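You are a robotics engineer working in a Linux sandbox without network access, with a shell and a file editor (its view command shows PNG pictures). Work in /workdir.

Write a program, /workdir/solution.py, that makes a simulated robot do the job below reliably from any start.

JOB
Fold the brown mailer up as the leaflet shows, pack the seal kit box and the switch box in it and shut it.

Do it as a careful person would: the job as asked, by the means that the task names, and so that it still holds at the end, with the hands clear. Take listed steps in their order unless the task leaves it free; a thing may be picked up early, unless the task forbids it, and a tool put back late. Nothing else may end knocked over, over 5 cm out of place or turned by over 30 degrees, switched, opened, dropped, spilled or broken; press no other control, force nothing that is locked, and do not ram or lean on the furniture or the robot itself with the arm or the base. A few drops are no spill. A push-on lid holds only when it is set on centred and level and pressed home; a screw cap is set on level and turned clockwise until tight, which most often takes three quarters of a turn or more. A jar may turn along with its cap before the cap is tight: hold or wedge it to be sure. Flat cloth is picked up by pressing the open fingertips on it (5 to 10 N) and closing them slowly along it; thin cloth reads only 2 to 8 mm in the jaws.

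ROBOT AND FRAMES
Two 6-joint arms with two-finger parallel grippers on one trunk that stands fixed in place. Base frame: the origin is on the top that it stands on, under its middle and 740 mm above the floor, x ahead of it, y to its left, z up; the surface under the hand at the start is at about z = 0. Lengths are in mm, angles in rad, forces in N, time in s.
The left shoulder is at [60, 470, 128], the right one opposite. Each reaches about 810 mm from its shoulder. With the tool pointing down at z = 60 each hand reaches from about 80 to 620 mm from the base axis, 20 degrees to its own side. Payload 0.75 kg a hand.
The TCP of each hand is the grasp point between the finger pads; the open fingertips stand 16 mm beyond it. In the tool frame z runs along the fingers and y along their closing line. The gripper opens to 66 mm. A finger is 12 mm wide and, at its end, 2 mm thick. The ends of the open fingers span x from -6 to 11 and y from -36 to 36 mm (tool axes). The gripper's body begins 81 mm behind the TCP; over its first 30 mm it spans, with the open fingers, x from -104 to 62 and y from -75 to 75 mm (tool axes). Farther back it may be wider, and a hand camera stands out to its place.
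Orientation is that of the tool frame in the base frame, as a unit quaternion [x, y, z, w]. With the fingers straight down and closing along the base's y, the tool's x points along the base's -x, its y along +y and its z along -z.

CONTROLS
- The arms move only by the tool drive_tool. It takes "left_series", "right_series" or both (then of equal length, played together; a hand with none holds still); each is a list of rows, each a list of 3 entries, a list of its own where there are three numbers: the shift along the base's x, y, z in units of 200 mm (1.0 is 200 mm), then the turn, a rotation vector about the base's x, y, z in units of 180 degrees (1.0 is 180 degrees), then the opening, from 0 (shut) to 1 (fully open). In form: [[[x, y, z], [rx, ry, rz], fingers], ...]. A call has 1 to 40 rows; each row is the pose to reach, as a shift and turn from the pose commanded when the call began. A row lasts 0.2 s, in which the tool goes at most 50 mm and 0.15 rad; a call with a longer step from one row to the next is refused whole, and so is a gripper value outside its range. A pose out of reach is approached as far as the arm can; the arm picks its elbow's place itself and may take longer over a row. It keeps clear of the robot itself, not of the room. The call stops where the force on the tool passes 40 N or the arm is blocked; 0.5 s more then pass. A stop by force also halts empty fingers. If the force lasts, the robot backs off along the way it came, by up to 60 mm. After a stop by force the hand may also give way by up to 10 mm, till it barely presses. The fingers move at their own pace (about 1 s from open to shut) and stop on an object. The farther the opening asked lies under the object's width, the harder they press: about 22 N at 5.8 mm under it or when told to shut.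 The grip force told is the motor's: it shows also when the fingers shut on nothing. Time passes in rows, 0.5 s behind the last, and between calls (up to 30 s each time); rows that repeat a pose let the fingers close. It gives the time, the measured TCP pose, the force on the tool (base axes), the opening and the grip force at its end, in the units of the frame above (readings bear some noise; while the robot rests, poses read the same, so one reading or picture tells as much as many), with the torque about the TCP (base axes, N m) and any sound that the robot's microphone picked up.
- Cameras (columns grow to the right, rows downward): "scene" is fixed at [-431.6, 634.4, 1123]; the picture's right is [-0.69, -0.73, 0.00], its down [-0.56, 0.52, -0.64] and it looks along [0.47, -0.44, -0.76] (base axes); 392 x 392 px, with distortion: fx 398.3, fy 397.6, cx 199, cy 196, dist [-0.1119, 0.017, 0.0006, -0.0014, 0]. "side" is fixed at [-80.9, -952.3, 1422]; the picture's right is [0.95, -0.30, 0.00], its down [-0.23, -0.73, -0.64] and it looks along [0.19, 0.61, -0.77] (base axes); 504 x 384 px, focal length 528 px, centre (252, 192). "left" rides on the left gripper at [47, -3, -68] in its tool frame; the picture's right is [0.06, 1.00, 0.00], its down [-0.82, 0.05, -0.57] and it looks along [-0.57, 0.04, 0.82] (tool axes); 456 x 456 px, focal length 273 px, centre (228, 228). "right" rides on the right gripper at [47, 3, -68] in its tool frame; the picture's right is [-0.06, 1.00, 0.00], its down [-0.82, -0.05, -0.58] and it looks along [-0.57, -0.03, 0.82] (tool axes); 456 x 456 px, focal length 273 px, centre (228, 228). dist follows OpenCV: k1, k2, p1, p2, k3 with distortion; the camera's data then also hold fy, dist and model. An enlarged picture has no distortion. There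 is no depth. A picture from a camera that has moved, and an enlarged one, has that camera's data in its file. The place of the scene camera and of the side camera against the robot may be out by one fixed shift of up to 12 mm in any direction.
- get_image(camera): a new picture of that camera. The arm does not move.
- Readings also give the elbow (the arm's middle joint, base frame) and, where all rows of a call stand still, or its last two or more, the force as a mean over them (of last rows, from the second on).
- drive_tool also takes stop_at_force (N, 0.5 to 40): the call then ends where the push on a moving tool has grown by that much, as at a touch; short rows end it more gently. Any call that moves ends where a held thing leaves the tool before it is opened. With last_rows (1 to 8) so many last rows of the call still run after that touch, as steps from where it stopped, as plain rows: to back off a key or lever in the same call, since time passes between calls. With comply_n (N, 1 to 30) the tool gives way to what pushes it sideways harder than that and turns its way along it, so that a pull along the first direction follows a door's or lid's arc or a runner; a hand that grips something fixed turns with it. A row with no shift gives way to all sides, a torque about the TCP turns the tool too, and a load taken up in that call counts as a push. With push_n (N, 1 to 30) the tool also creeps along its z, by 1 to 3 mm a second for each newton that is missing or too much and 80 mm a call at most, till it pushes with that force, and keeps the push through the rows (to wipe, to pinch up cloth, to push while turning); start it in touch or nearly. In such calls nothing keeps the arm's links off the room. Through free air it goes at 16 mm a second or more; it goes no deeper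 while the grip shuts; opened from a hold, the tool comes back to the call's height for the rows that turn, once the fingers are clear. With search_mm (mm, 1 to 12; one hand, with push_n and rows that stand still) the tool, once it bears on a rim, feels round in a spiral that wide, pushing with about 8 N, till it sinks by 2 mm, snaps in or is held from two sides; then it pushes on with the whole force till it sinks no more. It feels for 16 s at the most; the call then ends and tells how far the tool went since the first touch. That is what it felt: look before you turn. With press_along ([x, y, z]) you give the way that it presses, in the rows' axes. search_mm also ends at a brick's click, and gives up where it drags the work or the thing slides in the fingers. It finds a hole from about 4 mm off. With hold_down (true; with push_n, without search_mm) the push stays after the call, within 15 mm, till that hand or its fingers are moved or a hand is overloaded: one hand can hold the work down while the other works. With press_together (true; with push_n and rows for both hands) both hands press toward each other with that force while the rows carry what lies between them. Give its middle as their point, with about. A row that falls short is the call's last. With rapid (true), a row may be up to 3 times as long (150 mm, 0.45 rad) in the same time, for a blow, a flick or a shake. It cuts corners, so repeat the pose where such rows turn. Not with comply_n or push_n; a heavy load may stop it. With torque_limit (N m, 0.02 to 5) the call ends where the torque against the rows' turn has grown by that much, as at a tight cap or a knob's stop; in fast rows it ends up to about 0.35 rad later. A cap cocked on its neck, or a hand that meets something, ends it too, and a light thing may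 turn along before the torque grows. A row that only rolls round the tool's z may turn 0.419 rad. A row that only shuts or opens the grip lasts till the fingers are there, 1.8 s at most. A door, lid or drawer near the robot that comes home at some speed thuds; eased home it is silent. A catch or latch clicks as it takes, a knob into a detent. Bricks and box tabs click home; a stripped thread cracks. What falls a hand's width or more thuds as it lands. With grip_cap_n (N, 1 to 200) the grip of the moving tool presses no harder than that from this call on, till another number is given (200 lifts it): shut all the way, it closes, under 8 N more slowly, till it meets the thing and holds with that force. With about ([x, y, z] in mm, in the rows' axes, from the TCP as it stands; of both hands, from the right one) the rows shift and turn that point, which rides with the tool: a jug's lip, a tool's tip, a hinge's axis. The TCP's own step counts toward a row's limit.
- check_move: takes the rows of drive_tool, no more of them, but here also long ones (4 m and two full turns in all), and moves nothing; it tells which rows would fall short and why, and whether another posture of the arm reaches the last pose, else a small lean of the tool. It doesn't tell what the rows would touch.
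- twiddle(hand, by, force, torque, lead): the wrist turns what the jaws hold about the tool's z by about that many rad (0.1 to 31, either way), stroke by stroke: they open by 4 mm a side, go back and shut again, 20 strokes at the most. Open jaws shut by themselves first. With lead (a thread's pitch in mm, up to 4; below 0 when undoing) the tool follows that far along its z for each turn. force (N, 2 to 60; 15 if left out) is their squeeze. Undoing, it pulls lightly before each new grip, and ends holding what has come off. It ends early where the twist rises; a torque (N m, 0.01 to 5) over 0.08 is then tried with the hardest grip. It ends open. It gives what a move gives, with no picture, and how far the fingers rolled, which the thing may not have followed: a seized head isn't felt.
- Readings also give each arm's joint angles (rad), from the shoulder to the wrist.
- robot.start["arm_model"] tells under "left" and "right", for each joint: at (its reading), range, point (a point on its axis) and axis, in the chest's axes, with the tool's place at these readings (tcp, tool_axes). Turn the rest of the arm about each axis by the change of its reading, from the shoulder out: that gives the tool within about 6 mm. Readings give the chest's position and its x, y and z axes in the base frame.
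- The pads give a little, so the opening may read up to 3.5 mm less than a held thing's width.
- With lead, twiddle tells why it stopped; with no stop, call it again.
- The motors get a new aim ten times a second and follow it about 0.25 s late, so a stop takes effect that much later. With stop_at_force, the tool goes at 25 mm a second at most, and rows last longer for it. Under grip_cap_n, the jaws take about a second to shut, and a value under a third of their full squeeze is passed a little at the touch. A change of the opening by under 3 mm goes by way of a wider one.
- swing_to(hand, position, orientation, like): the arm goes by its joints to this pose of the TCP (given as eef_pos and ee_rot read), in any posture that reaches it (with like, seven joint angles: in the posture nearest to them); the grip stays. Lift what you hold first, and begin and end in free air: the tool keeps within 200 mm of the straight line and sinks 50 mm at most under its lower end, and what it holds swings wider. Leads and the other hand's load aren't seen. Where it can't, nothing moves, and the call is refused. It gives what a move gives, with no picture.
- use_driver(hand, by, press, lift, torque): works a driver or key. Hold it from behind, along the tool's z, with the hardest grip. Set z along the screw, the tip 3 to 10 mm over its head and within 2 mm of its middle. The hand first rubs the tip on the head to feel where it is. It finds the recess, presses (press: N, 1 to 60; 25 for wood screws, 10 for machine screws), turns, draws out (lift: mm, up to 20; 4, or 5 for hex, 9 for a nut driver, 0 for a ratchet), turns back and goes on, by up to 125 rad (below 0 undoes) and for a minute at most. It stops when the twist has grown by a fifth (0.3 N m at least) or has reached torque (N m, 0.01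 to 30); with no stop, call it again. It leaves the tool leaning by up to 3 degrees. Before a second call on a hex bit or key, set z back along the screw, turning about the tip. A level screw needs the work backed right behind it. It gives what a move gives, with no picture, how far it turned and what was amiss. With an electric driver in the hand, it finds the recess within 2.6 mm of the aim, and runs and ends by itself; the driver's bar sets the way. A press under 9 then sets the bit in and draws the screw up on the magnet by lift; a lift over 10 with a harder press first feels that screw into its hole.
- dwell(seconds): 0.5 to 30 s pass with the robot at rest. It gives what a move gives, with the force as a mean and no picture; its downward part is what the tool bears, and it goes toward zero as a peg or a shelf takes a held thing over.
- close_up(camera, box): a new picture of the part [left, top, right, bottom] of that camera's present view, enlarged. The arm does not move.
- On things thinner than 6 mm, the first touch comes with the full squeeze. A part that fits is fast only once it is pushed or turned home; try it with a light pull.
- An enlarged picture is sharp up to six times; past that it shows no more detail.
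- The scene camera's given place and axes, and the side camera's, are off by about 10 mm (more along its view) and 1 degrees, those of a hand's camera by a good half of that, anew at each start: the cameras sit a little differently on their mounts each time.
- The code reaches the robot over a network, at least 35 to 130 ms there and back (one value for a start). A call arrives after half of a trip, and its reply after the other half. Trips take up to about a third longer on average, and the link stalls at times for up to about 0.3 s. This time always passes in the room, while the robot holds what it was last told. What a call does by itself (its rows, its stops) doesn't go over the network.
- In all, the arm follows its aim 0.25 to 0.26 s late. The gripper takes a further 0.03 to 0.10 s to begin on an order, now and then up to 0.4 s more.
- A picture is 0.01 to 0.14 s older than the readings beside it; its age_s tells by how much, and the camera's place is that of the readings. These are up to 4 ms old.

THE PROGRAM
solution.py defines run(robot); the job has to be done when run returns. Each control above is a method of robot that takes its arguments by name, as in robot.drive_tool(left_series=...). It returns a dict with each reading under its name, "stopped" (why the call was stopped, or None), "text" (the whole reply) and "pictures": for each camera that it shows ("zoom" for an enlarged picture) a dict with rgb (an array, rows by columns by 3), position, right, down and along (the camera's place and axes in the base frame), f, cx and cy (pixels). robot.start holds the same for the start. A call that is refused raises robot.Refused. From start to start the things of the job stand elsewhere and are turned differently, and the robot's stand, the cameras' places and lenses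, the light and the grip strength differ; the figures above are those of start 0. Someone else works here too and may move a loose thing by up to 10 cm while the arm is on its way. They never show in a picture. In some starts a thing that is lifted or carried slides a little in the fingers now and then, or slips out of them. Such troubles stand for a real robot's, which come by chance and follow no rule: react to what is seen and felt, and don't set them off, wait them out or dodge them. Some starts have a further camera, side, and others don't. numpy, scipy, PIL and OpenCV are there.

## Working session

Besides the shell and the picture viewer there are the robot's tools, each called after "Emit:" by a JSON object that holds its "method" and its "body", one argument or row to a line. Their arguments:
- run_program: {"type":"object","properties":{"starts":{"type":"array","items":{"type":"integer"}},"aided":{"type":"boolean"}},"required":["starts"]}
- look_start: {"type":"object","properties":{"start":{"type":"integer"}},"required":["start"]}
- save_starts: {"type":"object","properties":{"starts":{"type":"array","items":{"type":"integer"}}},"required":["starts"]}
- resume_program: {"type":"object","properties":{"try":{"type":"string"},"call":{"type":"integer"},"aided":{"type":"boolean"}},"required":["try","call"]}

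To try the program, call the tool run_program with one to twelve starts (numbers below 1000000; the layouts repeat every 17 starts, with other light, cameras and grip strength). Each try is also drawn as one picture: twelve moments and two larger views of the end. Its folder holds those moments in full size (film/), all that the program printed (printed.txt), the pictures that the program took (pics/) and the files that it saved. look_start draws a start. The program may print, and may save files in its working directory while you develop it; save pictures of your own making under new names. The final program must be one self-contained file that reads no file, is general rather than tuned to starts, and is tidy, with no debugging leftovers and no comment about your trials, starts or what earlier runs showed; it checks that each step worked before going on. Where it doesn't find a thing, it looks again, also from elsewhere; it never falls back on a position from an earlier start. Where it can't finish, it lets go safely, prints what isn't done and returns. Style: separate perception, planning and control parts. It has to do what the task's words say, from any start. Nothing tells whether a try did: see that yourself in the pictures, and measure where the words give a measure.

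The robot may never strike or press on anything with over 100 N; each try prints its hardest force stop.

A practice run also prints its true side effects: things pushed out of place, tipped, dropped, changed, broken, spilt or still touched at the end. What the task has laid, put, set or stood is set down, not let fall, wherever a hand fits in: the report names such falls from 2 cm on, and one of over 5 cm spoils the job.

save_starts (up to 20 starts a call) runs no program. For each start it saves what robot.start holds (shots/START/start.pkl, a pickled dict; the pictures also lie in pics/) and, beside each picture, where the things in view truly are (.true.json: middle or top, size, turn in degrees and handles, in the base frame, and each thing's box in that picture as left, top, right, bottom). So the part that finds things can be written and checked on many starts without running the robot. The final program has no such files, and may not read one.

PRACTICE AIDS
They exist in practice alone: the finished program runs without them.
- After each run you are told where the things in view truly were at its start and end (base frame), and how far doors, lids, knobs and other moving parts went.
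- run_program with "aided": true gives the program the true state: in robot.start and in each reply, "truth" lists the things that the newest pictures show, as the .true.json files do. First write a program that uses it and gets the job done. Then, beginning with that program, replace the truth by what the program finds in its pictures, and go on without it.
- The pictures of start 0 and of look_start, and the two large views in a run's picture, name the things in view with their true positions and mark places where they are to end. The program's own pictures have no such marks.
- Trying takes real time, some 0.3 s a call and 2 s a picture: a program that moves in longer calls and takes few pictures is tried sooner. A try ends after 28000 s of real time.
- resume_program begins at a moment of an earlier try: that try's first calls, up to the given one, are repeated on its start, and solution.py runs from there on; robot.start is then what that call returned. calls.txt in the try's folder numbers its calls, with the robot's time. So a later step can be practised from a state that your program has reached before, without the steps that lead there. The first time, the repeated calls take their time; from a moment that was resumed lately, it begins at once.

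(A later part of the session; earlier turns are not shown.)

```bash
cd /workdir; cat dev/base.py dev/kin.py dev/cal.py dev/ctl.py
```

```text
import numpy as np, cv2, json, pickle, time
from scipy.spatial.transform import Rotation as Rot
np.set_printoptions(precision=1,suppress=True,linewidth=160)
def unit(v):
    v=np.asarray(v,float); return v/np.linalg.norm(v)
def frame(z,y):
    z=unit(z); y=np.asarray(y,float); y=unit(y-z*(y@z)); return np.column_stack([np.cross(y,z),y,z])
def rv(R): return Rot.from_matrix(R).as_rotvec()
def rm(v): return Rot.from_rotvec(v).as_matrix()
def proj(p,P):
    d=np.array(P,float)-p['position']
    z=d@p['along']; return np.stack([p['cx']+p['f']*(d@p['right'])/z, p['cy']+p['f']*(d@p['down'])/z],-1)
def things(r):
    t=r.get('truth') or []
    if isinstance(t,dict): t=t['things']
    return {x['name'].replace('brown mailer ',''):x for x in t}
class Bot:
    def __init__(s,robot):
        s.r=robot; s.last=robot.start; s.cmd={}; s.g={}; s.log=[]
        for h in ('left','right'):
            s.cmd[h]=s.pose(h); s.g[h]=1.0
    def pose(s,h):
        return np.array(s.last[h+'_eef_pos']),Rot.from_quat(s.last[h+'_ee_rot']).as_matrix()
    def q(s,h): return np.array(s.last[h+'_joint angles'])
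    def swing(s,h,p,R):
        s.last=s.r.swing_to(hand=h,position=[float(x) for x in p],orientation=Rot.from_matrix(R).as_quat().tolist())
        s.cmd[h]=(np.array(p,float),R); return s.last
    def drive(s,paths,step=30,astep=0.12,hold=0,**kw):
        # paths: hand -> list of (p,R,g)
        n=max(len(v) for v in paths.values())
        cur={h:(s.cmd[h][0],s.cmd[h][1],s.g[h]) for h in paths}
        rows={h:[] for h in paths}
        for i in range(n):
            tg={}
            for h,v in paths.items():
                w=v[min(i,len(v)-1)]
                tg[h]=(cur[h][0] if w[0] is None else np.array(w[0],float),cur[h][1] if w[1] is None else w[1],cur[h][2] if len(w)<3 or w[2] is None else w[2])
            k=max(1,*[int(np.ceil(max(np.linalg.norm(tg[h][0]-cur[h][0])/step,np.linalg.norm(rv(tg[h][1]@cur[h][1].T))/astep)-1e-6)) for h in paths])
            for h in paths:
                d=rv(tg[h][1]@cur[h][1].T)
                for j in range(1,k+1):
                    rows[h].append((cur[h][0]+(tg[h][0]-cur[h][0])*j/k,rm(d*j/k)@cur[h][1],tg[h][2]))
            cur=tg
        for h in paths: rows[h]+= [rows[h][-1]]*hold
        N=len(next(iter(rows.values())))
        for a in range(0,N,40):
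            args={}
            for h in paths:
                p0,R0=s.cmd[h]
                args[h+'_series']=[[((p-p0)/200).tolist(),(rv(R@R0.T)/np.pi).tolist(),float(g)] for p,R,g in rows[h][a:a+40]]
            s.last=s.r.drive_tool(**args,**kw)
            for h in paths:
                p,R,g=rows[h][a:a+40][-1]; s.cmd[h]=(p,R); s.g[h]=g
            if s.last['stopped']:
                print('STOPPED',s.last['stopped'])
                for h in paths: s.cmd[h]=s.pose(h)
                break
        return s.last
    def go(s,h,p=None,R=None,g=None,**kw): return s.drive({h:[(p,R,g)]},**kw)
    def pic(s,cam,box=None):
        if box is not None:
            H,W=s.r.start['pictures'][cam]['rgb'].shape[:2] if cam in s.r.start['pictures'] else {'scene':(392,392),'side':(384,504)}.get(cam,(456,456))
            box=[np.clip(box[0],0,W-10),np.clip(box[1],0,H-10),np.clip(box[2],10,W),np.clip(box[3],10,H)]
        r=s.r.get_image(camera=cam) if box is None else s.r.close_up(camera=cam,box=[int(round(x)) for x in box])
        s.lastpic=r
        return r['pictures']['zoom' if box is not None else cam]
SIDE={'left':-1.0,'right':1.0}
def rotx(a): c,s=np.cos(a),np.sin(a); return np.array([[1,0,0],[0,c,-s],[0,s,c]])
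def roty(a): c,s=np.cos(a),np.sin(a); return np.array([[c,0,s],[0,1,0],[-s,0,c]])
def rotz(a): c,s=np.cos(a),np.sin(a); return np.array([[c,-s,0],[s,c,0],[0,0,1]])
QLO=np.array([-3.054,-1.815,0.035,-3.054,-1.8326,-3.054]); QHI=np.array([3.054,1.2217,3.1067,3.054,2.199,3.054])
LT=199.7
def q6(q): return np.array(q)[[0,1,3,4,5,6]]
def fk_all(h,q):
    s=SIDE[h]; S=np.array([60,-470*s,128.])
    R1=rotz(s*q[0]); R2=R1@roty(q[1]); E=S+R2@[59.55,0,300]
    R3=R2@roty(q[2]); W=E+R3@[0,0,300]; R4=R3@rotz(s*q[3]); R5=R4@roty(q[4]); R6=R5@rotz(s*q[5])
    P=W+R6@[0,0,LT]
    axes=[np.array([0,0,s]),R1[:,1],R1[:,1],s*R3[:,2],R4[:,1],s*R5[:,2]]
    return P,R6,[S,S,E,W,W,W],axes
def fk(h,q): return fk_all(h,q)[:2]
def ik(h,P,R,flip=False):
    s=SIDE[h]; S=np.array([60,-470*s,128.]); W=np.asarray(P,float)-R[:,2]*LT-S
    az=np.arctan2(W[1],W[0]); r=np.hypot(W[0],W[1]); d=np.hypot(r,W[2]); a=np.hypot(59.55,300); b=300; off=np.arctan2(59.55,300)
    c=(d*d-a*a-b*b)/(2*a*b)
    if abs(c)>1: return None
    e=np.arccos(c); th=np.arctan2(r,W[2])-np.arctan2(b*np.sin(e),a+b*np.cos(e))
    q1,q2=th-off,e+off
    M=(rotz(az)@roty(q1+q2)).T@R
    q4=np.arccos(np.clip(M[2,2],-1,1)); q3=np.arctan2(M[1,2],M[0,2]); q5=np.arctan2(M[2,1],-M[2,0])
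    if flip: q4=-q4; q3=q3-np.pi*np.sign(q3); q5=q5-np.pi*np.sign(q5)
    return np.array([s*az,q1,q2,s*q3,q4,s*q5])
def margin(q): return -1 if q is None else float(min((q-QLO).min(),(QHI-q).min()))
CAL={(4, 'left'):{'x': [-0.00459, 0.00227, 0.00079, 0.01938, 0.0123, -0.015, -0.00559, 0.00249, 0.00031, -6.27225, 2.61101, 9.71247, -0.00154, -0.0029, 0.00013, 2.92148, 0.79819, -0.80556]},
(4, 'right'):{'x': [-0.02345, -0.00605, -0.00494, 0.07458, -0.04591, 0.01665, 0.00988, 0.00836, 0.00029, -3.69387, 2.68784, 4.43581, 0.00312, 0.00681, -0.00052, -11.3445, -3.78186, -0.62621]},
(8, 'left'):{'x': [0.00761, -0.00337, -0.00417, -0.02402, 0.00674, -0.00304, 0.00679, 0.0077, 0.00046, -11.71087, -2.98596, 6.72531, 0.00129, 0.00472, -0.00021, 0.0121, -1.99075, -1.24423]},
(8, 'right'):{'x': [-0.0101, 0.00184, 0.00307, 0.03365, -0.01837, -0.08356, 0.00259, 0.00177, -0.00149, 6.93721, -1.61062, -2.02059, 0.00121, -0.0024, -0.00027, -1.93693, -1.35898, 0.1882]},
(11, 'left'):{'x': [0.01668, 0.0004, 0.00169, -0.04997, -0.03899, -0.01572, 0.01357, 0.00199, 0.00066, -1.64069, -0.45572, -0.87027, 0.00146, 0.00075, -0.00041, -6.56074, -2.34564, -0.04272]},
(11, 'right'):{'x': [0.00658, 0.00202, 0.0018, -0.01775, 0.02286, -0.01839, 0.00218, 0.00251, -0.00064, -1.56755, -0.47196, -4.39398, -0.00565, -0.00492, 0.00018, 5.94088, 0.40914, 0.28411]}}
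COMP=1/np.array([130,490,600,42,100,20])
def log(*a):
    with open('log.txt','a') as f: print(*a,file=f)
def gtorque(h,q):
    P,R,pts,ax=fk_all(h,q); S,E,W=pts[0],pts[2],pts[3]
    ms=[(0.79,(S+E)/2+(E-S)*0.2,1),(0.32,E+(W-E)*.35,2),(0.41,E+(W-E)*.84,3),(0.115,W+R[:,2]*47,4),(0.42,W+R@[-34,0,95],5),(0.18,W+R@[0,0,145],5)]
    tau=np.zeros(6)
    for m,c,k in ms:
        for j in range(k+1): tau[j]+=ax[j]@np.cross((c-pts[j])/1000,[0,0,-9.81*m])
    return tau
SAG=np.radians([0,.21,.118,.4,.35,0]); FR0=np.radians([.2,.6,.3,.2,.28,.28]); FR1=np.radians([0,.082,.08,0,0,0])
TIP=np.array([2.5,0,16.])
class Arm:
    def __init__(s,h,x):
        s.h=h; s.x=np.array(x); s.S=np.array([60,-470*SIDE[h],0]); s.sg=np.zeros(6); s.g=1.0; s.bias=np.zeros(6); s.load=np.zeros(3)
    def true(s,q):
        P,R=fk(s.h,q+s.x[:6]); Rb=rm(s.x[12:15]); return s.S+Rb@(P-s.S)+s.x[15:18],Rb@R
    def joints(s,P,R,flip=None):
        Rb=rm(s.x[12:15]); Q=[ik(s.h,Rb.T@(P-s.x[15:18]-s.S)+s.S,Rb.T@R,f) for f in (False,True)]
        if Q[0] is None: raise ValueError('out of reach %s %s'%(s.h,P))
        q=Q[flip] if flip is not None else min(Q,key=lambda q:np.abs(q-s.x[:6]-s.qd).sum())
        return q-s.x[:6]
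    def ff(s,q):
        G=gtorque(s.h,q); return q-SAG*G+s.sg*(FR0+FR1*np.abs(G))+s.bias
    def step(s,q):
        P,R,pts,ax=fk_all(s.h,q+s.x[:6]); P=P+R@TIP
        b=np.array([a@np.cross((P-p)/1000,s.load) for p,a in zip(pts,ax)])*COMP
        d=q+b-s.qd-s.bias; s.bias=b; s.sg=np.clip(s.sg+d/np.radians(.08),-1,1); s.qd=q; return fk(s.h,s.ff(q))
class Rig:
    def __init__(s,robot,cal):
        s.hist=[]; s.r=robot; s.last=robot.start; s.A={h:Arm(h,cal[h]) for h in SIDE}
        for h,a in s.A.items(): a.qd=s.q(h); a.cmd=fk(h,a.ff(a.qd)); a.des=a.true(a.qd)
    def q(s,h): return q6(s.last[h+'_joint angles'])
    def pose(s,h): return s.A[h].true(s.q(h))
    def tip(s,h,pt=TIP): P,R=s.pose(h); return P+R@pt
    def force(s,h): return np.array(s.last[h+'_wrist_force'])
    def swing(s,h,p,R,pt=TIP,flip=0):
        a=s.A[h]; P=np.array(p,float)-R@pt; q=a.joints(P,R,flip); a.qd=s.q(h); c=a.step(q); qc=a.ff(q)
        s.last=s.r.swing_to(hand=h,position=c[0].tolist(),orientation=Rot.from_matrix(c[1]).as_quat().tolist(),like=[qc[0],qc[1],0,*qc[2:]])
        a.cmd=c; a.des=(P,R)
    def drive(s,paths,step=20,astep=0.1,hold=0,pt=TIP,**kw):
        n=max(len(v) for v in paths.values()); pts={h:(pt[h] if isinstance(pt,dict) else pt) for h in paths}
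        cur={h:(s.A[h].des[0]+s.A[h].des[1]@pts[h],s.A[h].des[1],s.A[h].g) for h in paths}
        rows={h:[] for h in paths}
        for i in range(n):
            tg={}
            for h,v in paths.items():
                w=v[min(i,len(v)-1)]
                tg[h]=(cur[h][0] if w[0] is None else np.array(w[0],float),cur[h][1] if len(w)<2 or w[1] is None else w[1],cur[h][2] if len(w)<3 or w[2] is None else w[2])
            k=max(1,*[int(np.ceil(max(np.linalg.norm(tg[h][0]-cur[h][0])/step,np.linalg.norm(rv(tg[h][1]@cur[h][1].T))/astep)-1e-6)) for h in paths])
            for h in paths:
                d=rv(tg[h][1]@cur[h][1].T)
                for j in range(1,k+1):
                    R=rm(d*j/k)@cur[h][1]; rows[h].append((cur[h][0]+(tg[h][0]-cur[h][0])*j/k-R@pts[h],R,tg[h][2]))
            cur=tg
        for h in paths: rows[h]+=[rows[h][-1]]*hold
        N=len(next(iter(rows.values())))
        for b in range(0,N,40):
            args={}; end={}
            for h in paths:
                a=s.A[h]; p0,R0=a.cmd; L=[]
                for P,R,g in rows[h][b:b+40]:
                    c=a.step(a.joints(P,R)); L.append([((c[0]-p0)/200).tolist(),(rv(c[1]@R0.T)/np.pi).tolist(),float(g)])
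                args[h+'_series']=L; a.cmd=c; a.des=(P,R); a.g=g
            s.last=s.r.drive_tool(**args,**kw)
            if s.last['stopped']:
                log('STOPPED',s.last['stopped'][:110])
                for h in paths: a=s.A[h]; a.qd=s.q(h); a.sg[:]=0; a.bias[:]=0; a.cmd=fk(h,a.qd); a.des=a.true(a.qd)
                return False
        ex=[l for l in s.last['text'].split('\n') if not l.startswith(('left','right','chest','time','stops so'))]
        if ex: log('  NOTE',ex)
        s.hist.append(dict(cmd={h:a.cmd for h,a in s.A.items()},last={k:x for k,x in s.last.items() if k not in('pictures','text','truth')}))
        return True
    def go(s,h,p=None,R=None,g=None,**kw): return s.drive({h:[(p,R,g)]},**kw)
    def pic(s,cam,box=None):
        if box is not None:
            H,W={'scene':(392,392),'side':(384,504)}.get(cam,(456,456))
            box=[np.clip(box[0],0,W-10),np.clip(box[1],0,H-10),np.clip(box[2],10,W),np.clip(box[3],10,H)]
        r=s.r.get_image(camera=cam) if box is None else s.r.close_up(camera=cam,box=[int(round(x)) for x in box])
        s.lastpic=r
        return r['pictures']['zoom' if box is not None else cam]
    def zoom(s,cam,P,half):
        p=s.fixed[cam]; x,y=proj(p,P); w=p['f']*half/np.linalg.norm(p['position']-P)
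        return s.pic(cam,[x-w,y-w,x+w,y+w])
def true_pose(T):
    A=[];Bb=[]
    ref={'brown mailer':(0,0),'back wall':(95.5,0),'lid':(189.6,0),'tuck flap':(279.7,0),'left outer wall':(0,132.4),'right outer wall':(0,-132.4),'left wall top':(0,169.9),'right wall top':(0,-169.9),'left inner wall':(0,206.5),'right inner wall':(0,-206.5),'left lid wing':(189.6,112.5),'right lid wing':(189.6,-112.5),'left back ear':(94.2,122.6),'right back ear':(94.2,-122.6),'front wall':(-95,0)}
    for k,x in ref.items():
        if k in T and T[k]['centre'][2]<3: A.append(x);Bb.append(T[k]['centre'][:2])
    if len(A)<3:
        t=T['brown mailer']; return np.r_[t['centre'][:2],0.],rotz(np.radians(t['yaw']+90))
    A=np.array(A,float);Bb=np.array(Bb,float); a=A-A.mean(0); b=Bb-Bb.mean(0)
    th=np.arctan2((a[:,0]*b[:,1]-a[:,1]*b[:,0]).sum(),(a*b).sum()); R=rotz(th)
    t=Bb.mean(0)-R[:2,:2]@A.mean(0)
    return np.array([t[0],t[1],0]),R
def short(n): return ''.join(w[0] for w in n.split()) if ' ' in n else n
def ang(r,only=None):
    T=things(r); m=T.get('brown mailer')
    return ('M%s %s t%s '%([int(x) for x in m['centre']],int(m['yaw']),m['tilt']) if m else '')+' '.join('%s=%g'%(short(k),round(t['now'],1) if abs(t['now'])<10 else round(t['now'])) for k,t in sorted(T.items()) if 'now' in t and abs(t['now'])>0.25)
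```

```bash
cd /workdir; cat dev/blank.py dev/model.py dev/exp.py dev/e6.py; cat tools/mk.sh
```

```text
def _sym(half): return half+[(u,-v) for u,v in half[::-1]]
WING=[(132.5,87),(133,91),(138,103),(146,114.5),(157,126),(170,137),(184,145.4),(222,145.4),(242.5,87)]
EAR=[(65,95),(65,149),(67,152),(112,152),(126,128),(127,95)]
HALF=([(310,0),(310,64),(308,72),(301,79.5),(292,82.3),(249,82.3),(249,87)]+WING[::-1]+[(129.5,87),(129.5,95)]+EAR[::-1]+[(61.5,95),(61.5,166.3),(57.5,166.3),(57,239),(44,239),(43,242),(23,242),(22,239),(-22,239),(-23,242),(-43,242),(-44,239),(-57,239),(-57.5,166.3),(-61.5,166.3),(-61.5,95)]+[(-u,v) for u,v in EAR]+[(-129,95),(-129,10),(-122,7),(-119,0)])
OUT=np.array(_sym(HALF),float)
SLOTS=[np.array([(a*19.5,b*89),(a*45.5,b*89),(a*45.5,b*94.5),(a*19.5,b*94.5)]) for a in(1,-1) for b in (1,-1)]
def box_poly(u0,u1,v0,v1): return [(u0,v0),(u1,v0),(u1,v1),(u0,v1)]
def mirrored(poly,su,sv): return [(su*u,sv*v) for u,v in poly]
def both_halves(half): return half+[(u,-v) for u,v in half[::-1]]
def panel_table():
    """name -> (parent, outward direction, distance of the crease from the middle, outline)"""
    T={'base':(None,None,0,box_poly(-61.5,61.5,-98.3,98.3)),
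       'back':('base',(1,0),61.5,box_poly(61.5,129.5,-95,95)),
       'lid':('back',(1,0),129.5,box_poly(129.5,249,-87,87)),
       'tuck':('lid',(1,0),249,both_halves([(310,64),(308,72),(301,79.5),(292,82.3),(249,82.3)])),
       'front':('base',(-1,0),61.5,both_halves([(-61.5,95),(-129,95),(-129,10),(-122,7)]))}
    inner=[(57,173.2),(57,239),(44,239),(43,242),(23,242),(22,239)]
    for n,s in (('left',1),('right',-1)):
        T[n+' wing']=('lid',(0,s),87,mirrored(WING,1,s))
        T[n+' back ear']=('back',(0,s),95,mirrored(EAR,1,s))
        T[n+' front ear']=('front',(0,s),95,mirrored(EAR,-1,s))
        T[n+' outer']=('base',(0,s),98.3,mirrored(box_poly(-61.5,61.5,98.3,166.3),1,s))
        T[n+' top']=(n+' outer',(0,s),166.3,mirrored(box_poly(-57.5,57.5,166.3,173.2),1,s))
        T[n+' inner']=(n+' top',(0,s),173.2,mirrored(inner,1,s)+mirrored(inner[::-1],-1,s))
    return T
PANELS=panel_table()
TRUTH_NAME={'back':'back wall','front':'front wall','lid':'lid','tuck':'tuck flap'}
for _n in ('left','right'):
    TRUTH_NAME.update({_n+' wing':_n+' lid wing',_n+' back ear':_n+' back ear',_n+' front ear':_n+' front ear',_n+' outer':_n+' outer wall',_n+' top':_n+' wall top',_n+' inner':_n+' inner wall'})
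def panel_frames(A):
    F={'base':(np.eye(3),np.zeros(3))}
    for n,(par,d,off,_) in PANELS.items():
        if par is None: continue
        d=np.array([*d,0.]); R=rm(np.cross(d,[0,0,1])*np.radians(A.get(n,0))); h=d*off+[0,0,1.5]
        Rp,tp=F[par]; F[n]=(Rp@R,tp+Rp@(h-R@h))
    return F
def hull_points(V,step=8):
    from scipy.spatial import ConvexHull
    V=np.array(V,float); out=[]
    for a,b,c in V[ConvexHull(V).simplices]:
        n=int(max(np.linalg.norm(b-a),np.linalg.norm(c-a),np.linalg.norm(c-b))/step)+1
        out+=[a+(b-a)*i/n+(c-a)*j/n for i in range(n+1) for j in range(n+1-i)]
    out=np.array(out); _,k=np.unique(np.round(out/(step/2)),axis=0,return_index=True); return np.vstack([out[k],V])
def cuboid(x,y,z): return [(a,b,c) for a in x for b in y for c in z]
def finger_hull(gap,s):
    return [(2.5+a*min(6+.305*d,27),s*(gap/2+y),16-d) for d in (0,70,90) for a in(-1,1) for y in (.087*d,2+.4*d)]
BODY={'rail':cuboid((-28,28),(-75,75),(-81,-111)),'cam':cuboid((35,66),(-20,20),(-60,-100)),'d405':cuboid((-110,-20),(-25,25),(-81,-150)),'motor':cuboid((-35,35),(-35,35),(-111,-215))}
def rad(a): return np.radians(a)
def aim(d,x):
    z=-unit(d); x=np.array(x,float); x=unit(x-z*(x@z)); return np.column_stack([x,np.cross(z,x),z])
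class Exp:
    def __init__(s,robot,S):
        s.r=robot; s.B=Rig(robot,{h:CAL[S,h]['x'] for h in SIDE}); s.B.fixed=robot.start['pictures']; s.locate(robot.start)
    def locate(s,r=None):
        s.c,s.M=s.r.box if s.r.start.get('dry') else true_pose(things(r or s.B.last))
    def drag(s,goal,yaw,swing=True):
        B=s.B; s.locate(); c0=s.c.copy(); d=np.r_[goal,0]-c0; rot=rad(yaw)-np.arctan2(s.M[1,0],s.M[0,0])
        Rs={h:aim((0,-.15*SIDE[h],1),(-1,0,0)) for h in SIDE}; ps={h:s.W(20,-135*SIDE[h],0) for h in SIDE}
        if swing:
            for h in SIDE: B.swing(h,ps[h]+[0,0,80],Rs[h])
        B.drive({h:[(ps[h]+[0,0,60],Rs[h],0),(ps[h]+[0,0,12],),(ps[h]+[0,0,4],)] for h in SIDE})
        for h in SIDE: B.A[h].load=np.array([0,0,-20.])
        B.drive({h:[(None,)] for h in SIDE},hold=1)
        way={h:[(c0+d*t+rotz(rot*t)@(ps[h]-c0)+[0,0,4],) for t in (.33,.67,1)] for h in SIDE}
        for h in SIDE: B.A[h].load+=unit(way[h][0][0]-ps[h]-[0,0,4])*.4*20
        B.drive(way,step=6)
        for h in SIDE: B.A[h].load=np.zeros(3)
        B.drive({h:[(B.tip(h)+[0,0,80],)] for h in SIDE})
        if s.r.start.get('dry'): s.r.box=(np.r_[goal,0.],rotz(rad(yaw)))
        s.locate(); s.st('dragged','left')
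    def W(s,*p): return s.c+s.M@np.array(p[0] if len(p)==1 else p,float)
    def st(s,tag,h,pt=TIP):
        B=s.B; log('%.0f'%B.last['time'],tag,s.M.T@(B.tip(h,pt)-s.c),(s.M.T@B.force(h)).round(),'gap',B.last[h+'_finger_gap'],B.last[h+'_grip_force'],ang(B.last))
    def expect(s,**A):
        if s.r.start.get('dry'): s.r.angles.update({k.replace('_',' '):v for k,v in A.items()})
    def look(s,half=220):
        for cam in s.B.fixed:
            if cam in('scene','side'): s.B.zoom(cam,s.W(40,0,50),half)
    def span(s,h,hinge,n,r,xs,tilts=(28,45),swing=True):
        B=s.B; A=B.A[h]; n=np.array([*n,0.]); hinge=np.array([*hinge,0.]); Z=np.array([0,0,1.])
        x=np.array([*xs,0.]); sy=np.sign(np.cross(-Z,x)@n)
        def RR(t): return s.M@aim(Z*np.cos(rad(t))-n*np.sin(rad(t)),x)
        G=min(66,r+5); F=np.array([2.5,-sy*(G/2+.5),16]); P=lambda d,z: s.W(hinge+n*(r+d-G-1)+Z*z)
        if swing: B.swing(h,P(4,90),RR(-2.6),pt=F)
        for amax in tilts:
            B.drive({h:[(P(4,30),RR(-2.6),G/66),(P(4,12),),(P(4,7),),(P(4,3.6),)]},pt=F); s.st('hover',h,F)
            B.go(h,P(0,3.3),pt=F,step=2); s.st('in',h,F)
            A.load=np.array([0,0,-20.]); B.go(h,P(0,3),RR(-2.2),pt=F); s.st('load',h,F)
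            B.go(h,None,None,(G-3)/66,pt=F,hold=1,grip_cap_n=8); s.st('grip',h,F)
            way=[(P(0,3+1.5*np.sin(rad(a))),RR(a-2.2),(G-3-a*.08)/66) for a in np.linspace(0,amax,int(amax/7)+1)[1:]]
            B.drive({h:way},pt=F,astep=.14); s.st('amax',h,F)
            A.load=np.zeros(3); B.go(h,P(0,8),None,1.0,pt=F); s.st('open',h,F)
            B.drive({h:[(P(2,30),)]},pt=F); s.st('up',h,F); s.locate()
        B.go(h,P(2,90),RR(0),pt=F)
    def hold(s,h,p,d,x,swing=True,load=16):
        B=s.B; R=s.M@aim(d,x); p=np.array([*p,3.])
        if swing: B.swing(h,s.W(p+[0,0,110]),R)
        B.drive({h:[(s.W(p+[0,0,110]),R,0),(s.W(p+[0,0,15]),),(s.W(p+[0,0,6]),),(s.W(p+[0,0,1]),)]})
        B.A[h].load=np.array([0,0,-load]); B.go(h); s.st('hold',h)
def arc(r,a,v): return np.array([61.5+r*np.cos(rad(a))+2*np.sin(rad(a)),v,1.5+r*np.sin(rad(a))-2*np.cos(rad(a))])
import os,copy
class Counted:
    def __init__(s,robot,n=0): s.robot=robot; s.n=n; s.start=robot.start; s.Refused=robot.Refused
    def __getattr__(s,k):
        if k in('box','angles'): return getattr(s.robot,k)
        f=getattr(s.robot,k)
        def call(**kw): s.n+=1; return f(**kw)
        return call
def staged(robot,S,stages,resume=None):
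    dry=robot.start.get('dry'); R=robot if dry else Counted(robot); names=[f.__name__ for f in stages]; k0=0
    if resume:
        D=pickle.load(open('/workdir/runs/%s/ck_%s.pkl'%resume,'rb')); E=thaw(D['E']); E.r=E.B.r=R; k0=names.index(resume[1]); R.n=D['n']
        if dry: robot.q={h:E.B.A[h].ff(E.B.A[h].qd) for h in SIDE}; robot.gap={h:66*E.B.A[h].g for h in SIDE}; robot.box=(E.c,E.M); robot.angles.update(D['angles'])
    else: E=Exp(R,S)
    for f in stages[k0:]:
        if not dry:
            E.r=E.B.r=None; E.B.hist=[]; E.B.lastpic=None
            T=things(E.B.last); A={n:T[t]['now'] for n,t in TRUTH_NAME.items() if t in T}
            pickle.dump(dict(E=dict(E=E.__dict__|{'B':E.B.__dict__|{'A':{h:a.__dict__ for h,a in E.B.A.items()}}}),n=R.n,angles=A),open('ck_%s.pkl'%f.__name__,'wb')); E.r=E.B.r=R
        log('#### %s at call %d'%(f.__name__,R.n)); f(E)
def thaw(d):
    mk=lambda C,x:(lambda o:(o.__dict__.update(x),o)[1])(C.__new__(C))
    x=d['E']; return mk(Exp,x|{'B':mk(Rig,x['B']|{'A':{h:mk(Arm,a) for h,a in x['B']['A'].items()}})})
def s_drag(E):
    E.B.swing('left',[280,280,220],frame([0,0,-1],[0,1,0])); E.drag((135,-5),0); E.B.go('right',[220,-250,150])
def s_span(E):
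    E.span('left',(203,87),(0,1),58.4,(-1,0)); E.expect(left_wing=20); E.locate()
    E.hold('right',(-48,-65),(-.35,-.3,1),(1,0,0))
def s_back(E):
    B=E.B; W=E.W; M=E.M; h='left'
    B.drive({h:[(W(200,165,90),None,0),(W(200,165,60),M@aim((0,1,.9),(-1,0,0))),(W(200,165,7),),(W(200,135,7),)]}); E.st('under',h)
    B.drive({h:[(W(200,124,15),),(W(200,110,22),),(W(200,100,15),),(W(200,92,6),)]},step=6); E.st('root',h)
    steps=[(138,12,88,(0,1,.6),(-1,0,0),dict(back=10,left_wing=50)),
           (138,32,75,(.1,1,.25),(-1,0,-.4),dict(back=27,lid=5,left_wing=35)),
           (130,50,70,(.35,1,.1),(-1,0,-.8),dict(back=43,lid=14,left_wing=28)),
           (110,75,65,(.6,1,.2),(-.5,0,-1),dict(back=68,lid=17)),
           (75,90,60,(.7,1,.35),(0,0,-1),dict(back=90,lid=6)),
           (52,105,55,(.8,1,.6),(0,0,-1),dict(back=105,lid=0)),
           (52,120,55,(1,1,.8),(0,0,-1),dict(back=120,lid=-15)),
           (52,132,55,(1.1,1,1),(0,0,-1),dict(back=132,lid=-35)),
           (52,145,55,(1.2,1,1.1),(0,0,-1),dict(back=145,lid=-50))]
    for r,a,v,d,x,A in steps:
        E.expect(**A); B.go(h,W(arc(r,a,v)),M@aim(d,x),step=12); E.st('a%d'%a,h)
        if a in(32,75,120,145): E.look()
    B.drive({h:[(W(arc(55,120,55)),),(W(arc(60,90,55)),M@aim((.8,1,.6),(0,0,-1))),(W(arc(60,60,160)),)]}); E.st('rel',h); E.look()
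    B.last=E.r.dwell(seconds=10); E.st('dwell',h)
def s_end(E): pass
def run(robot):
    print(os.getcwd(),os.path.exists('/workdir/runs/016_start8/log.txt'))
    staged(robot,8,[s_drag,s_span,s_back,s_end])
#!/bin/bash
cd /workdir; cat dev/base.py dev/kin.py dev/cal.py dev/ctl.py dev/blank.py dev/model.py dev/exp.py "$@" > solution.py
```

```bash
cd /workdir; cat dev/e7.py; cat runs/017_start8/log.txt; cat tools/dry.py; cat tools/show.py; cat tools/lib.py
```

```text
def run(robot):
    E=Exp(robot,8); B=E.B; h='left'
    B.swing('right',[250,-250,200],frame([0,0,-1],[0,1,0]))
    first=True
    for tag,load,step,mu,d in [('a',20,4,0,(0,40,0)),('b',20,10,.4,(0,-40,0)),('c',20,10,.4,(0,40,0)),('d',12,4,.4,(0,-40,0))]:
        E.locate(); c0=E.c.copy(); R=E.M@aim((0,0,1),(-1,0,0)); A=B.A[h]; d=np.array(d,float)
        if first: B.swing(h,E.W(20,30,100),R); first=False
        B.drive({h:[(E.W(20,30,40),R,0),(E.W(20,30,12),),(E.W(20,30,4),)]}); A.load=np.array([0,0,-load]); B.go(h,hold=2); E.st('== '+tag,h); p=B.tip(h); p[2]=4
        A.load=A.load+unit(d)*mu*load
        for k in (.5,1):
            B.go(h,p+d*k,step=step); E.st('drag',h); E.locate(); log('   finger',B.tip(h)-p,'blank',E.c-c0,'wanted',d*k)
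        A.load=np.zeros(3); B.go(h,B.tip(h)+[0,0,40]); E.st('up',h)
    B.go(h,E.W(20,135,60))
    for k,(d,rot) in enumerate([((0,0,0),-15),((0,-30,0),10)]):
        E.locate(); c0=E.c.copy(); M0=E.M.copy(); Rs={h:aim((0,-.15*SIDE[h],1),(-1,0,0)) for h in SIDE}; ps={h:E.W(20,-135*SIDE[h],0) for h in SIDE}
        if k==0: B.swing('right',ps['right']+[0,0,60],Rs['right'])
        B.drive({h:[(ps[h]+[0,0,60],Rs[h],0),(ps[h]+[0,0,12],),(ps[h]+[0,0,4],)] for h in SIDE})
        for h in SIDE: B.A[h].load=np.array([0,0,-18.])
        B.drive({h:[(None,)] for h in SIDE},hold=1)
        way={h:[(c0+np.array(d)*t+rotz(rad(rot*t))@(ps[h]-c0)+[0,0,4],) for t in (.33,.67,1)] for h in SIDE}
        for h in SIDE: B.A[h].load+=unit(way[h][0][0]-ps[h]-[0,0,4])*.4*18
        B.drive(way,step=4); E.locate(); log('two: blank',E.c-c0,np.degrees(rv(E.M@M0.T)),'wanted',d,rot,[B.force(h) for h in SIDE])
        for h in SIDE: B.A[h].load=np.zeros(3)
        B.drive({h:[(B.tip(h)+[0,0,50],)] for h in SIDE})
#### s_drag at call 0
13 dragged [ 25.1 128.3  85.5] [-0. -0. -3.] gap 0.0 24.5 M[133, 2, 2] -88 t0 lwt=0.4
#### s_span at call 8
19 hover [203.7  85.7   3.9] [ 1. -1.  2.] gap 63.7 0.0 M[133, 2, 2] -88 t0 lwt=0.4
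20 in [202.8  80.4   4.1] [-3.  4. -1.] gap 63.7 0.2 M[133, 2, 2] -88 t0 lwt=0.4
21 load [202.6  80.7   3. ] [ 3. -3. 13.] gap 63.9 2.0 M[133, 2, 2] -88 t0 lwt=0.4
22 grip [201.8  80.2   3. ] [ 5. -5. 14.] gap 63.0 5.7 M[133, 2, 2] -88 t0 lwt=0.4
23 amax [202.1  80.3   2. ] [-4.  9. 10.] gap 59.6 5.3 M[133, 2, 2] -88 t0 llw=29 lwt=0.4
25 open [203.3  80.   12.8] [ 1. -0. -2.] gap 65.9 0.1 M[133, 1, 2] -88 t0 llw=8.2 lwt=0.4
26 up [203.4  82.5  33.5] [-1.  2. -2.] gap 65.9 0.0 M[133, 1, 2] -88 t0 llw=8.2 lwt=0.4
28 hover [204.4  86.1   4.5] [ 1. -2.  2.] gap 65.9 0.0 M[133, 1, 2] -88 t0 llw=8.2 lwt=0.4
29 in [203.8  79.1   4.9] [-3.  4. -0.] gap 65.9 0.1 M[133, 1, 2] -88 t0 llw=8.2 lwt=0.4
30 load [203.9  80.3   2.8] [ 1. -3. 12.] gap 65.9 1.6 M[133, 1, 2] -88 t0 llw=8.2 lwt=0.4
36 grip [203.2  80.5   2.5] [ 1. -2. 13.] gap 64.6 5.3 M[133, 1, 2] -88 t0 llw=8.3 lwt=0.4
38 amax [203.1  77.5   1.1] [-3.  9.  8.] gap 56.1 1.5 M[133, -1, 2] -89 t0 llw=51 lwt=0.4
38 open [203.9  80.7   9.4] [ 0.  0. -3.] gap 66.1 0.2 M[133, -2, 2] -90 t0 llw=23 lwt=0.4
40 up [204.2  82.6  32.1] [ 0.  2. -3.] gap 66.1 0.0 M[133, -2, 2] -90 t0 llw=23 lwt=0.4
47 hold [-48.8 -65.8   4.1] [ 1.  2. 18.] gap 0.0 23.1 M[132, -2, 2] -90 t0 llw=23
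#### s_back at call 27
52 under [202.  135.1   6.3] [-3.  5.  2.] gap 7.5 0.1 M[133, -3, 2] -90 t0 llw=24
54 root [201.7  92.5   6.8] [-3.  5.  1.] gap 0.0 0.1 M[136, -5, 2] -93 t0 llw=53
56 a12 [197.2  89.6  25. ] [ 1.  0. -2.] gap 0.0 0.0 M[137, -6, 2] -93 t1 bw=1.5 fw=0.9 llw=55 lid=-2.2 tf=-3.1
57 a32 [181.9  77.2  71. ] [-1.  5.  2.] gap 0.0 0.0 M[140, -8, 8] -95 t6 bw=10 fw=6.2 llw=60 lid=5.3 row=1.5 tf=-1
59 a50 [147.   70.2  99.1] [-3.  2.  2.] gap 0.0 0.1 M[140, -9, 2] -95 t0 fw=0.6 llw=39 lwt=0.3 rbe=0.8 row=0.9
61 a75 [ 91.9  65.1 107.5] [-0.  1. -3.] gap 0.0 0.0 M[140, -9, 2] -95 t0 fw=0.6 llw=39 lwt=0.3 rbe=0.8 row=0.9
63 a90 [63.4 60.3 73.9] [1. 0. 1.] gap 0.0 0.0 M[140, -9, 2] -95 t0 fw=0.6 llw=39 lwt=0.3 rbe=0.8 row=0.9
64 a105 [49.  55.2 52.3] [-0.  0. -4.] gap 0.0 0.1 M[140, -9, 2] -95 t0 fw=0.6 llw=39 lwt=0.3 row=0.9
65 a120 [38.1 54.6 47.3] [-3.  2.  1.] gap 0.0 0.1 M[140, -9, 2] -95 t0 fw=0.6 lwt=0.3 rbe=0.8 row=0.9
66 a132 [30.  55.4 42.1] [-1. -0. -3.] gap 0.0 0.1 M[140, -9, 2] -95 t0 fw=0.6 lwt=0.3 rbe=0.8 row=0.9
67 a145 [21.9 54.9 31.5] [-2.  3.  1.] gap 0.0 0.1 M[140, -9, 2] -95 t0 fw=0.6 lwt=0.3 rbe=0.8 row=0.9
70 rel [ 93.8 161.3  52.7] [ 4. -3. -4.] gap 0.0 0.0 M[140, -9, 2] -95 t0 fw=0.6 llw=39 lwt=0.3 rbe=0.8 row=0.9
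81 dwell [ 92.8 163.4  54.3] [ 1. -2. -2.] gap 0.0 0.0 M[140, -9, 2] -95 t0 fw=0.6 llw=39 lwt=0.3 rbe=0.8 row=0.9
#### s_end at call 50
# offline kinematic dry run: python tools/dry.py START [draw indices]
import sys; exec(open('/workdir/tools/layouts.py').read().split("if __name__")[0])
SOL=open('/workdir/solution.py').read(); exec(SOL)
from scipy.spatial import cKDTree, ConvexHull
S=int(sys.argv[1]); os.makedirs('/tmp/dry',exist_ok=True); os.chdir('/tmp/dry'); open('log.txt','w').close()
BP={k:hull_points(v,10) for k,v in BODY.items()}; F0=hull_points(finger_hull(0,1),6)
def grip_pts(P,R,gap):
    f=F0+[0,gap/2,0]; parts=dict(BP,finger=np.vstack([f,f*[1,-1,1]])); return {k:P+v@R.T for k,v in parts.items()}
def poly_pts(poly,st=4):
    poly=np.array(poly,np.float32); g=np.mgrid[poly[:,0].min():poly[:,0].max()+1:st,poly[:,1].min():poly[:,1].max()+1:st].reshape(2,-1).T
    return np.array([(u,v,1.5) for u,v in g if cv2.pointPolygonTest(poly,(float(u),float(v)),False)>=0])
PP={n:poly_pts(t[3]) for n,t in PANELS.items()}
class Fake:
    class Refused(Exception): pass
    def __init__(s):
        s.start=pickle.load(open(f'/workdir/shots/{S}/start.pkl','rb')); s.T=truth(S)
        s.start['truth']=[dict(t) for t in s.T.values()]; s.q={h:q6(s.start[h+'_joint angles']) for h in SIDE}; s.gap={h:66. for h in SIDE}; s.t=0; s.n=0; s.frames=[]; s.angles={}; s.start['dry']=True
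        s.box=true_pose(s.T); s.cal={h:Arm(h,CAL.get((S,h),{'x':[0]*18})['x']) for h in SIDE}
    def reply(s):
        r=dict(s.start); r.update(stopped=None,text='',time=s.t)
        for h in SIDE:
            q=s.q[h]; r[h+'_joint angles']=[q[0],q[1],0,*q[2:]]; r[h+'_finger_gap']=s.gap[h]
        return r
    def solve(s,h,P,R,ref):
        c=[q for q in (ik(h,P,R),ik(h,P,R,True)) if q is not None]
        if not c: print('  UNREACHABLE',h,P); return ref
        return min(c,key=lambda q:np.abs(q-ref).sum())
    def clear(s,hs):
        G={}; out={}
        for h in SIDE:
            P,R=s.cal[h].true(s.q[h]-(0)); G[h]=grip_pts(P,R,s.gap[h]); _,_,pts,_=fk_all(h,s.q[h])
            G[h]['arm']=np.vstack([np.linspace(pts[2],pts[3],16),np.linspace(pts[0],pts[2],10)])
        rad=lambda k:35 if k=='arm' else 0
        c,M=s.box; F=panel_frames(s.angles)
        trees={n:cKDTree((PP[n]@F[n][0].T+F[n][1])@M.T+c) for n in PANELS if (PP[n]@F[n][0].T+F[n][1])[:,2].max()>5}
        L=s.T.get('mailer leaflet')
        for h in hs:
            o='left' if h=='right' else 'right'; to={k:cKDTree(v) for k,v in G[o].items()}
            for k,v in G[h].items():
                def put(n,d): 
                    if d<out.get(n,(1e9,))[0]: out[n]=(d,h[0]+'.'+k)
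                if k!='finger': put('table',v[:,2].min()-rad(k))
                put('mast',np.hypot(v[:,0],v[:,1]).min()-22-rad(k))
                if k!='arm': put('base',(np.hypot(v[:,0]-60,np.abs(v[:,1])-470)-70+np.maximum(v[:,2]-170,0)).min())
                for k2,t in to.items(): put('hands',t.query(v)[0].min()-rad(k)-rad(k2))
                if L:
                    w=(v-[*L['centre'][:2],0])@rotz(np.radians(L['yaw'])); d=np.maximum(np.maximum(np.abs(w[:,0])-210,(np.abs(w[:,1])-96+w[:,2]*.36)*.94),w[:,2]-265); put('leaflet',d.min()-rad(k))
                vv=v if k!='finger' else v[np.linalg.norm(v-s.cal[h].true(s.q[h])[0],axis=1)>s.gap[h]/2+25]
                for n,t in trees.items(): put(n,t.query(vv)[0].min()-rad(k)-1.5)
        return out
    def report(s,kind,Q,out):
        s.n+=1; txt=''
        for h,q in Q.items():
            q=np.array(q); txt+=' %s q=%s marg %.2f |q4| %.2f step %.2f'%(h[0],np.array2string(q[-1],precision=1),min(margin(x) for x in q),np.abs(q[:,4]).min(),np.abs(np.diff(q,axis=0)).max() if len(q)>1 else 0)
        print(s.n,kind,txt,' '.join('%s:%d(%s)'%(k,d,w) for k,(d,w) in out.items() if d<(40 if k in('hands','mast','leaflet','base') else 12)))
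        s.frames.append(({h:(*s.cal[h].true(s.q[h]),s.gap[h],fk_all(h,s.q[h])[2]) for h in SIDE},dict(s.angles),s.box))
    def swing_to(s,hand,position,orientation,like=None):
        s.q[hand]=s.solve(hand,np.array(position),Rot.from_quat(orientation).as_matrix(),q6(like) if like else s.q[hand]); s.report('swing',{hand:[s.q[hand]]},s.clear([hand])); return s.reply()
    def drive_tool(s,**kw):
        hs=[h for h in SIDE if h+'_series' in kw]; base={h:fk(h,s.q[h]) for h in hs}; Q={h:[s.q[h]] for h in hs}; out={}
        n=len(kw[hs[0]+'_series']); s.t+=.2*n+.6
        for i in range(n):
            for h in hs:
                d,r,g=kw[h+'_series'][i]; s.q[h]=s.solve(h,base[h][0]+200*np.array(d),rm(np.pi*np.array(r))@base[h][1],s.q[h]); Q[h].append(s.q[h]); s.gap[h]=66*g
            if i%3==2 or i==n-1:
                for k,v in s.clear(hs).items():
                    if (k not in PANELS or i==n-1) and v[0]<out.get(k,(1e9,))[0]: out[k]=v
        s.report('drive%d'%n,Q,out); return s.reply()
    def dwell(s,seconds): return s.reply()
    def get_image(s,camera): return dict(pictures={camera:s.start['pictures'].get(camera)},truth=s.start['truth'])
    def close_up(s,camera,box): return dict(pictures={'zoom':s.start['pictures'].get(camera)},truth=s.start['truth'])
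def draw(fr,tag):
    H,A,(c,M)=fr; F=panel_frames(A); ims=[]
    for ax in ([[0,-1,0],[-1,0,0]],[[1,0,0],[0,0,-1]],[[0,-1,0],[0,0,-1]]):
        ax=np.array(ax,float); im=np.full((230 if ax[1,2] else 330,420,3),255,np.uint8); o=np.array([210,200 if ax[1,2] else 190])
        px=lambda P:np.round(((np.array(P)-c)@M)@ax.T*.55+o).astype(np.int32)
        for n,t in PANELS.items():
            P=np.c_[np.array(t[3]),np.full(len(t[3]),1.5)]@F[n][0].T+F[n][1]; cv2.polylines(im,[px(P@M.T+c)],True,(0,110,200),1,cv2.LINE_AA)
        for h,(P,R,gap,pts) in H.items():
            col=(200,0,0) if h=='left' else (0,140,0)
            for V in list(BODY.values())+[finger_hull(gap,1),finger_hull(gap,-1)]: cv2.polylines(im,[cv2.convexHull(px(P+np.array(V)@R.T))],True,col,1,cv2.LINE_AA)
            cv2.polylines(im,[px([pts[0],pts[2],pts[3]])],False,col,2)
        cv2.line(im,*map(tuple,px([(0,0,0),(0,0,500)])),(90,90,90),12)
        ims.append(im)
    im=np.vstack(ims); cv2.putText(im,tag,(5,20),0,.6,(0,0,0),2); return im
R_=Fake(); run(R_)
if len(sys.argv)>2:
    cv2.imwrite('/workdir/view/a.png',mont([draw(R_.frames[int(i)-1],i) for i in sys.argv[2].split(',')],4))
import sys,glob,cv2,os; sys.path.insert(0,'/workdir/tools')
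from mont import mont
# usage: show.py run cols scale [pattern|indices]
run=sorted(glob.glob(f'/workdir/runs/{int(sys.argv[1]):03d}_*'))[0]
cols=int(sys.argv[2]); sc=float(sys.argv[3])
fs=sorted(f for f in glob.glob(run+'/pics/*.png') if not os.path.basename(f).startswith('000'))
if len(sys.argv)>4:
    a=sys.argv[4]
    if a[0].isalpha(): fs=[f for f in fs if any(x in os.path.basename(f) for x in a.split(','))]
    else: fs=eval('fs['+a+']')
if len(sys.argv)>5: fs=eval('fs['+sys.argv[5]+']')
ims=[]
for f in fs:
    im=cv2.resize(cv2.imread(f),None,fx=sc,fy=sc,interpolation=cv2.INTER_AREA)
    cv2.putText(im,os.path.basename(f)[:-4],(3,14),0,0.45,(0,0,255),1); ims.append(im)
print(len(ims)); cv2.imwrite('/workdir/view/a.png',mont(ims,cols))
exec(open('/workdir/dev/base.py').read()); exec(open('/workdir/dev/kin.py').read())
import sys,glob,os; sys.path.insert(0,'/workdir/tools')
from mont import mont
def true_pose(T):
    c=np.array(T['brown mailer']['centre'][:2],float)
    A=[];Bb=[]
    ref={'brown mailer':(0,0),'back wall':(95.5,0),'lid':(189.6,0),'tuck flap':(279.7,0),'left outer wall':(0,132.4),'right outer wall':(0,-132.4),'left wall top':(0,169.9),'right wall top':(0,-169.9),'left inner wall':(0,206.5),'right inner wall':(0,-206.5),'left lid wing':(189.6,112.5),'right lid wing':(189.6,-112.5),'left back ear':(94.5,122.3),'right back ear':(94.5,-122.3),'front wall':(-95.5,0)}
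    for k,x in ref.items():
        if k in T: A.append(x);Bb.append(T[k]['centre'][:2])
    A=np.array(A);Bb=np.array(Bb,float); a=A-A.mean(0); b=Bb-Bb.mean(0)
    th=np.arctan2((a[:,0]*b[:,1]-a[:,1]*b[:,0]).sum(),(a*b).sum()); R=rotz(th)
    t=Bb.mean(0)-R[:2,:2]@A.mean(0)
    return np.array([t[0],t[1],0]),R
def rectify(p,c,R,z=3,ppm=2,ur=(-150,330),vr=(-270,270)):
    us=np.arange(ur[1],ur[0],-1/ppm); vs=np.arange(vr[1],vr[0],-1/ppm)
    U,V=np.meshgrid(us,vs,indexing='ij'); P=c+U[...,None]*R[:,0]+V[...,None]*R[:,1]+z*R[:,2]
    m=proj(p,P).astype(np.float32)
    return cv2.remap(np.ascontiguousarray(p['rgb'][:,:,::-1]),m[...,0]-0.5,m[...,1]-0.5,cv2.INTER_CUBIC)
exec(open('/workdir/dev/ctl.py').read())
def jac(h,q):
    P,R,pts,ax=fk_all(h,q); return np.array([np.r_[np.cross(a,(P-p)/1000),a] for p,a in zip(pts,ax)]).T
def rundir(n): return sorted(glob.glob(f'/workdir/runs/{int(n):03d}_*'))[0]
```

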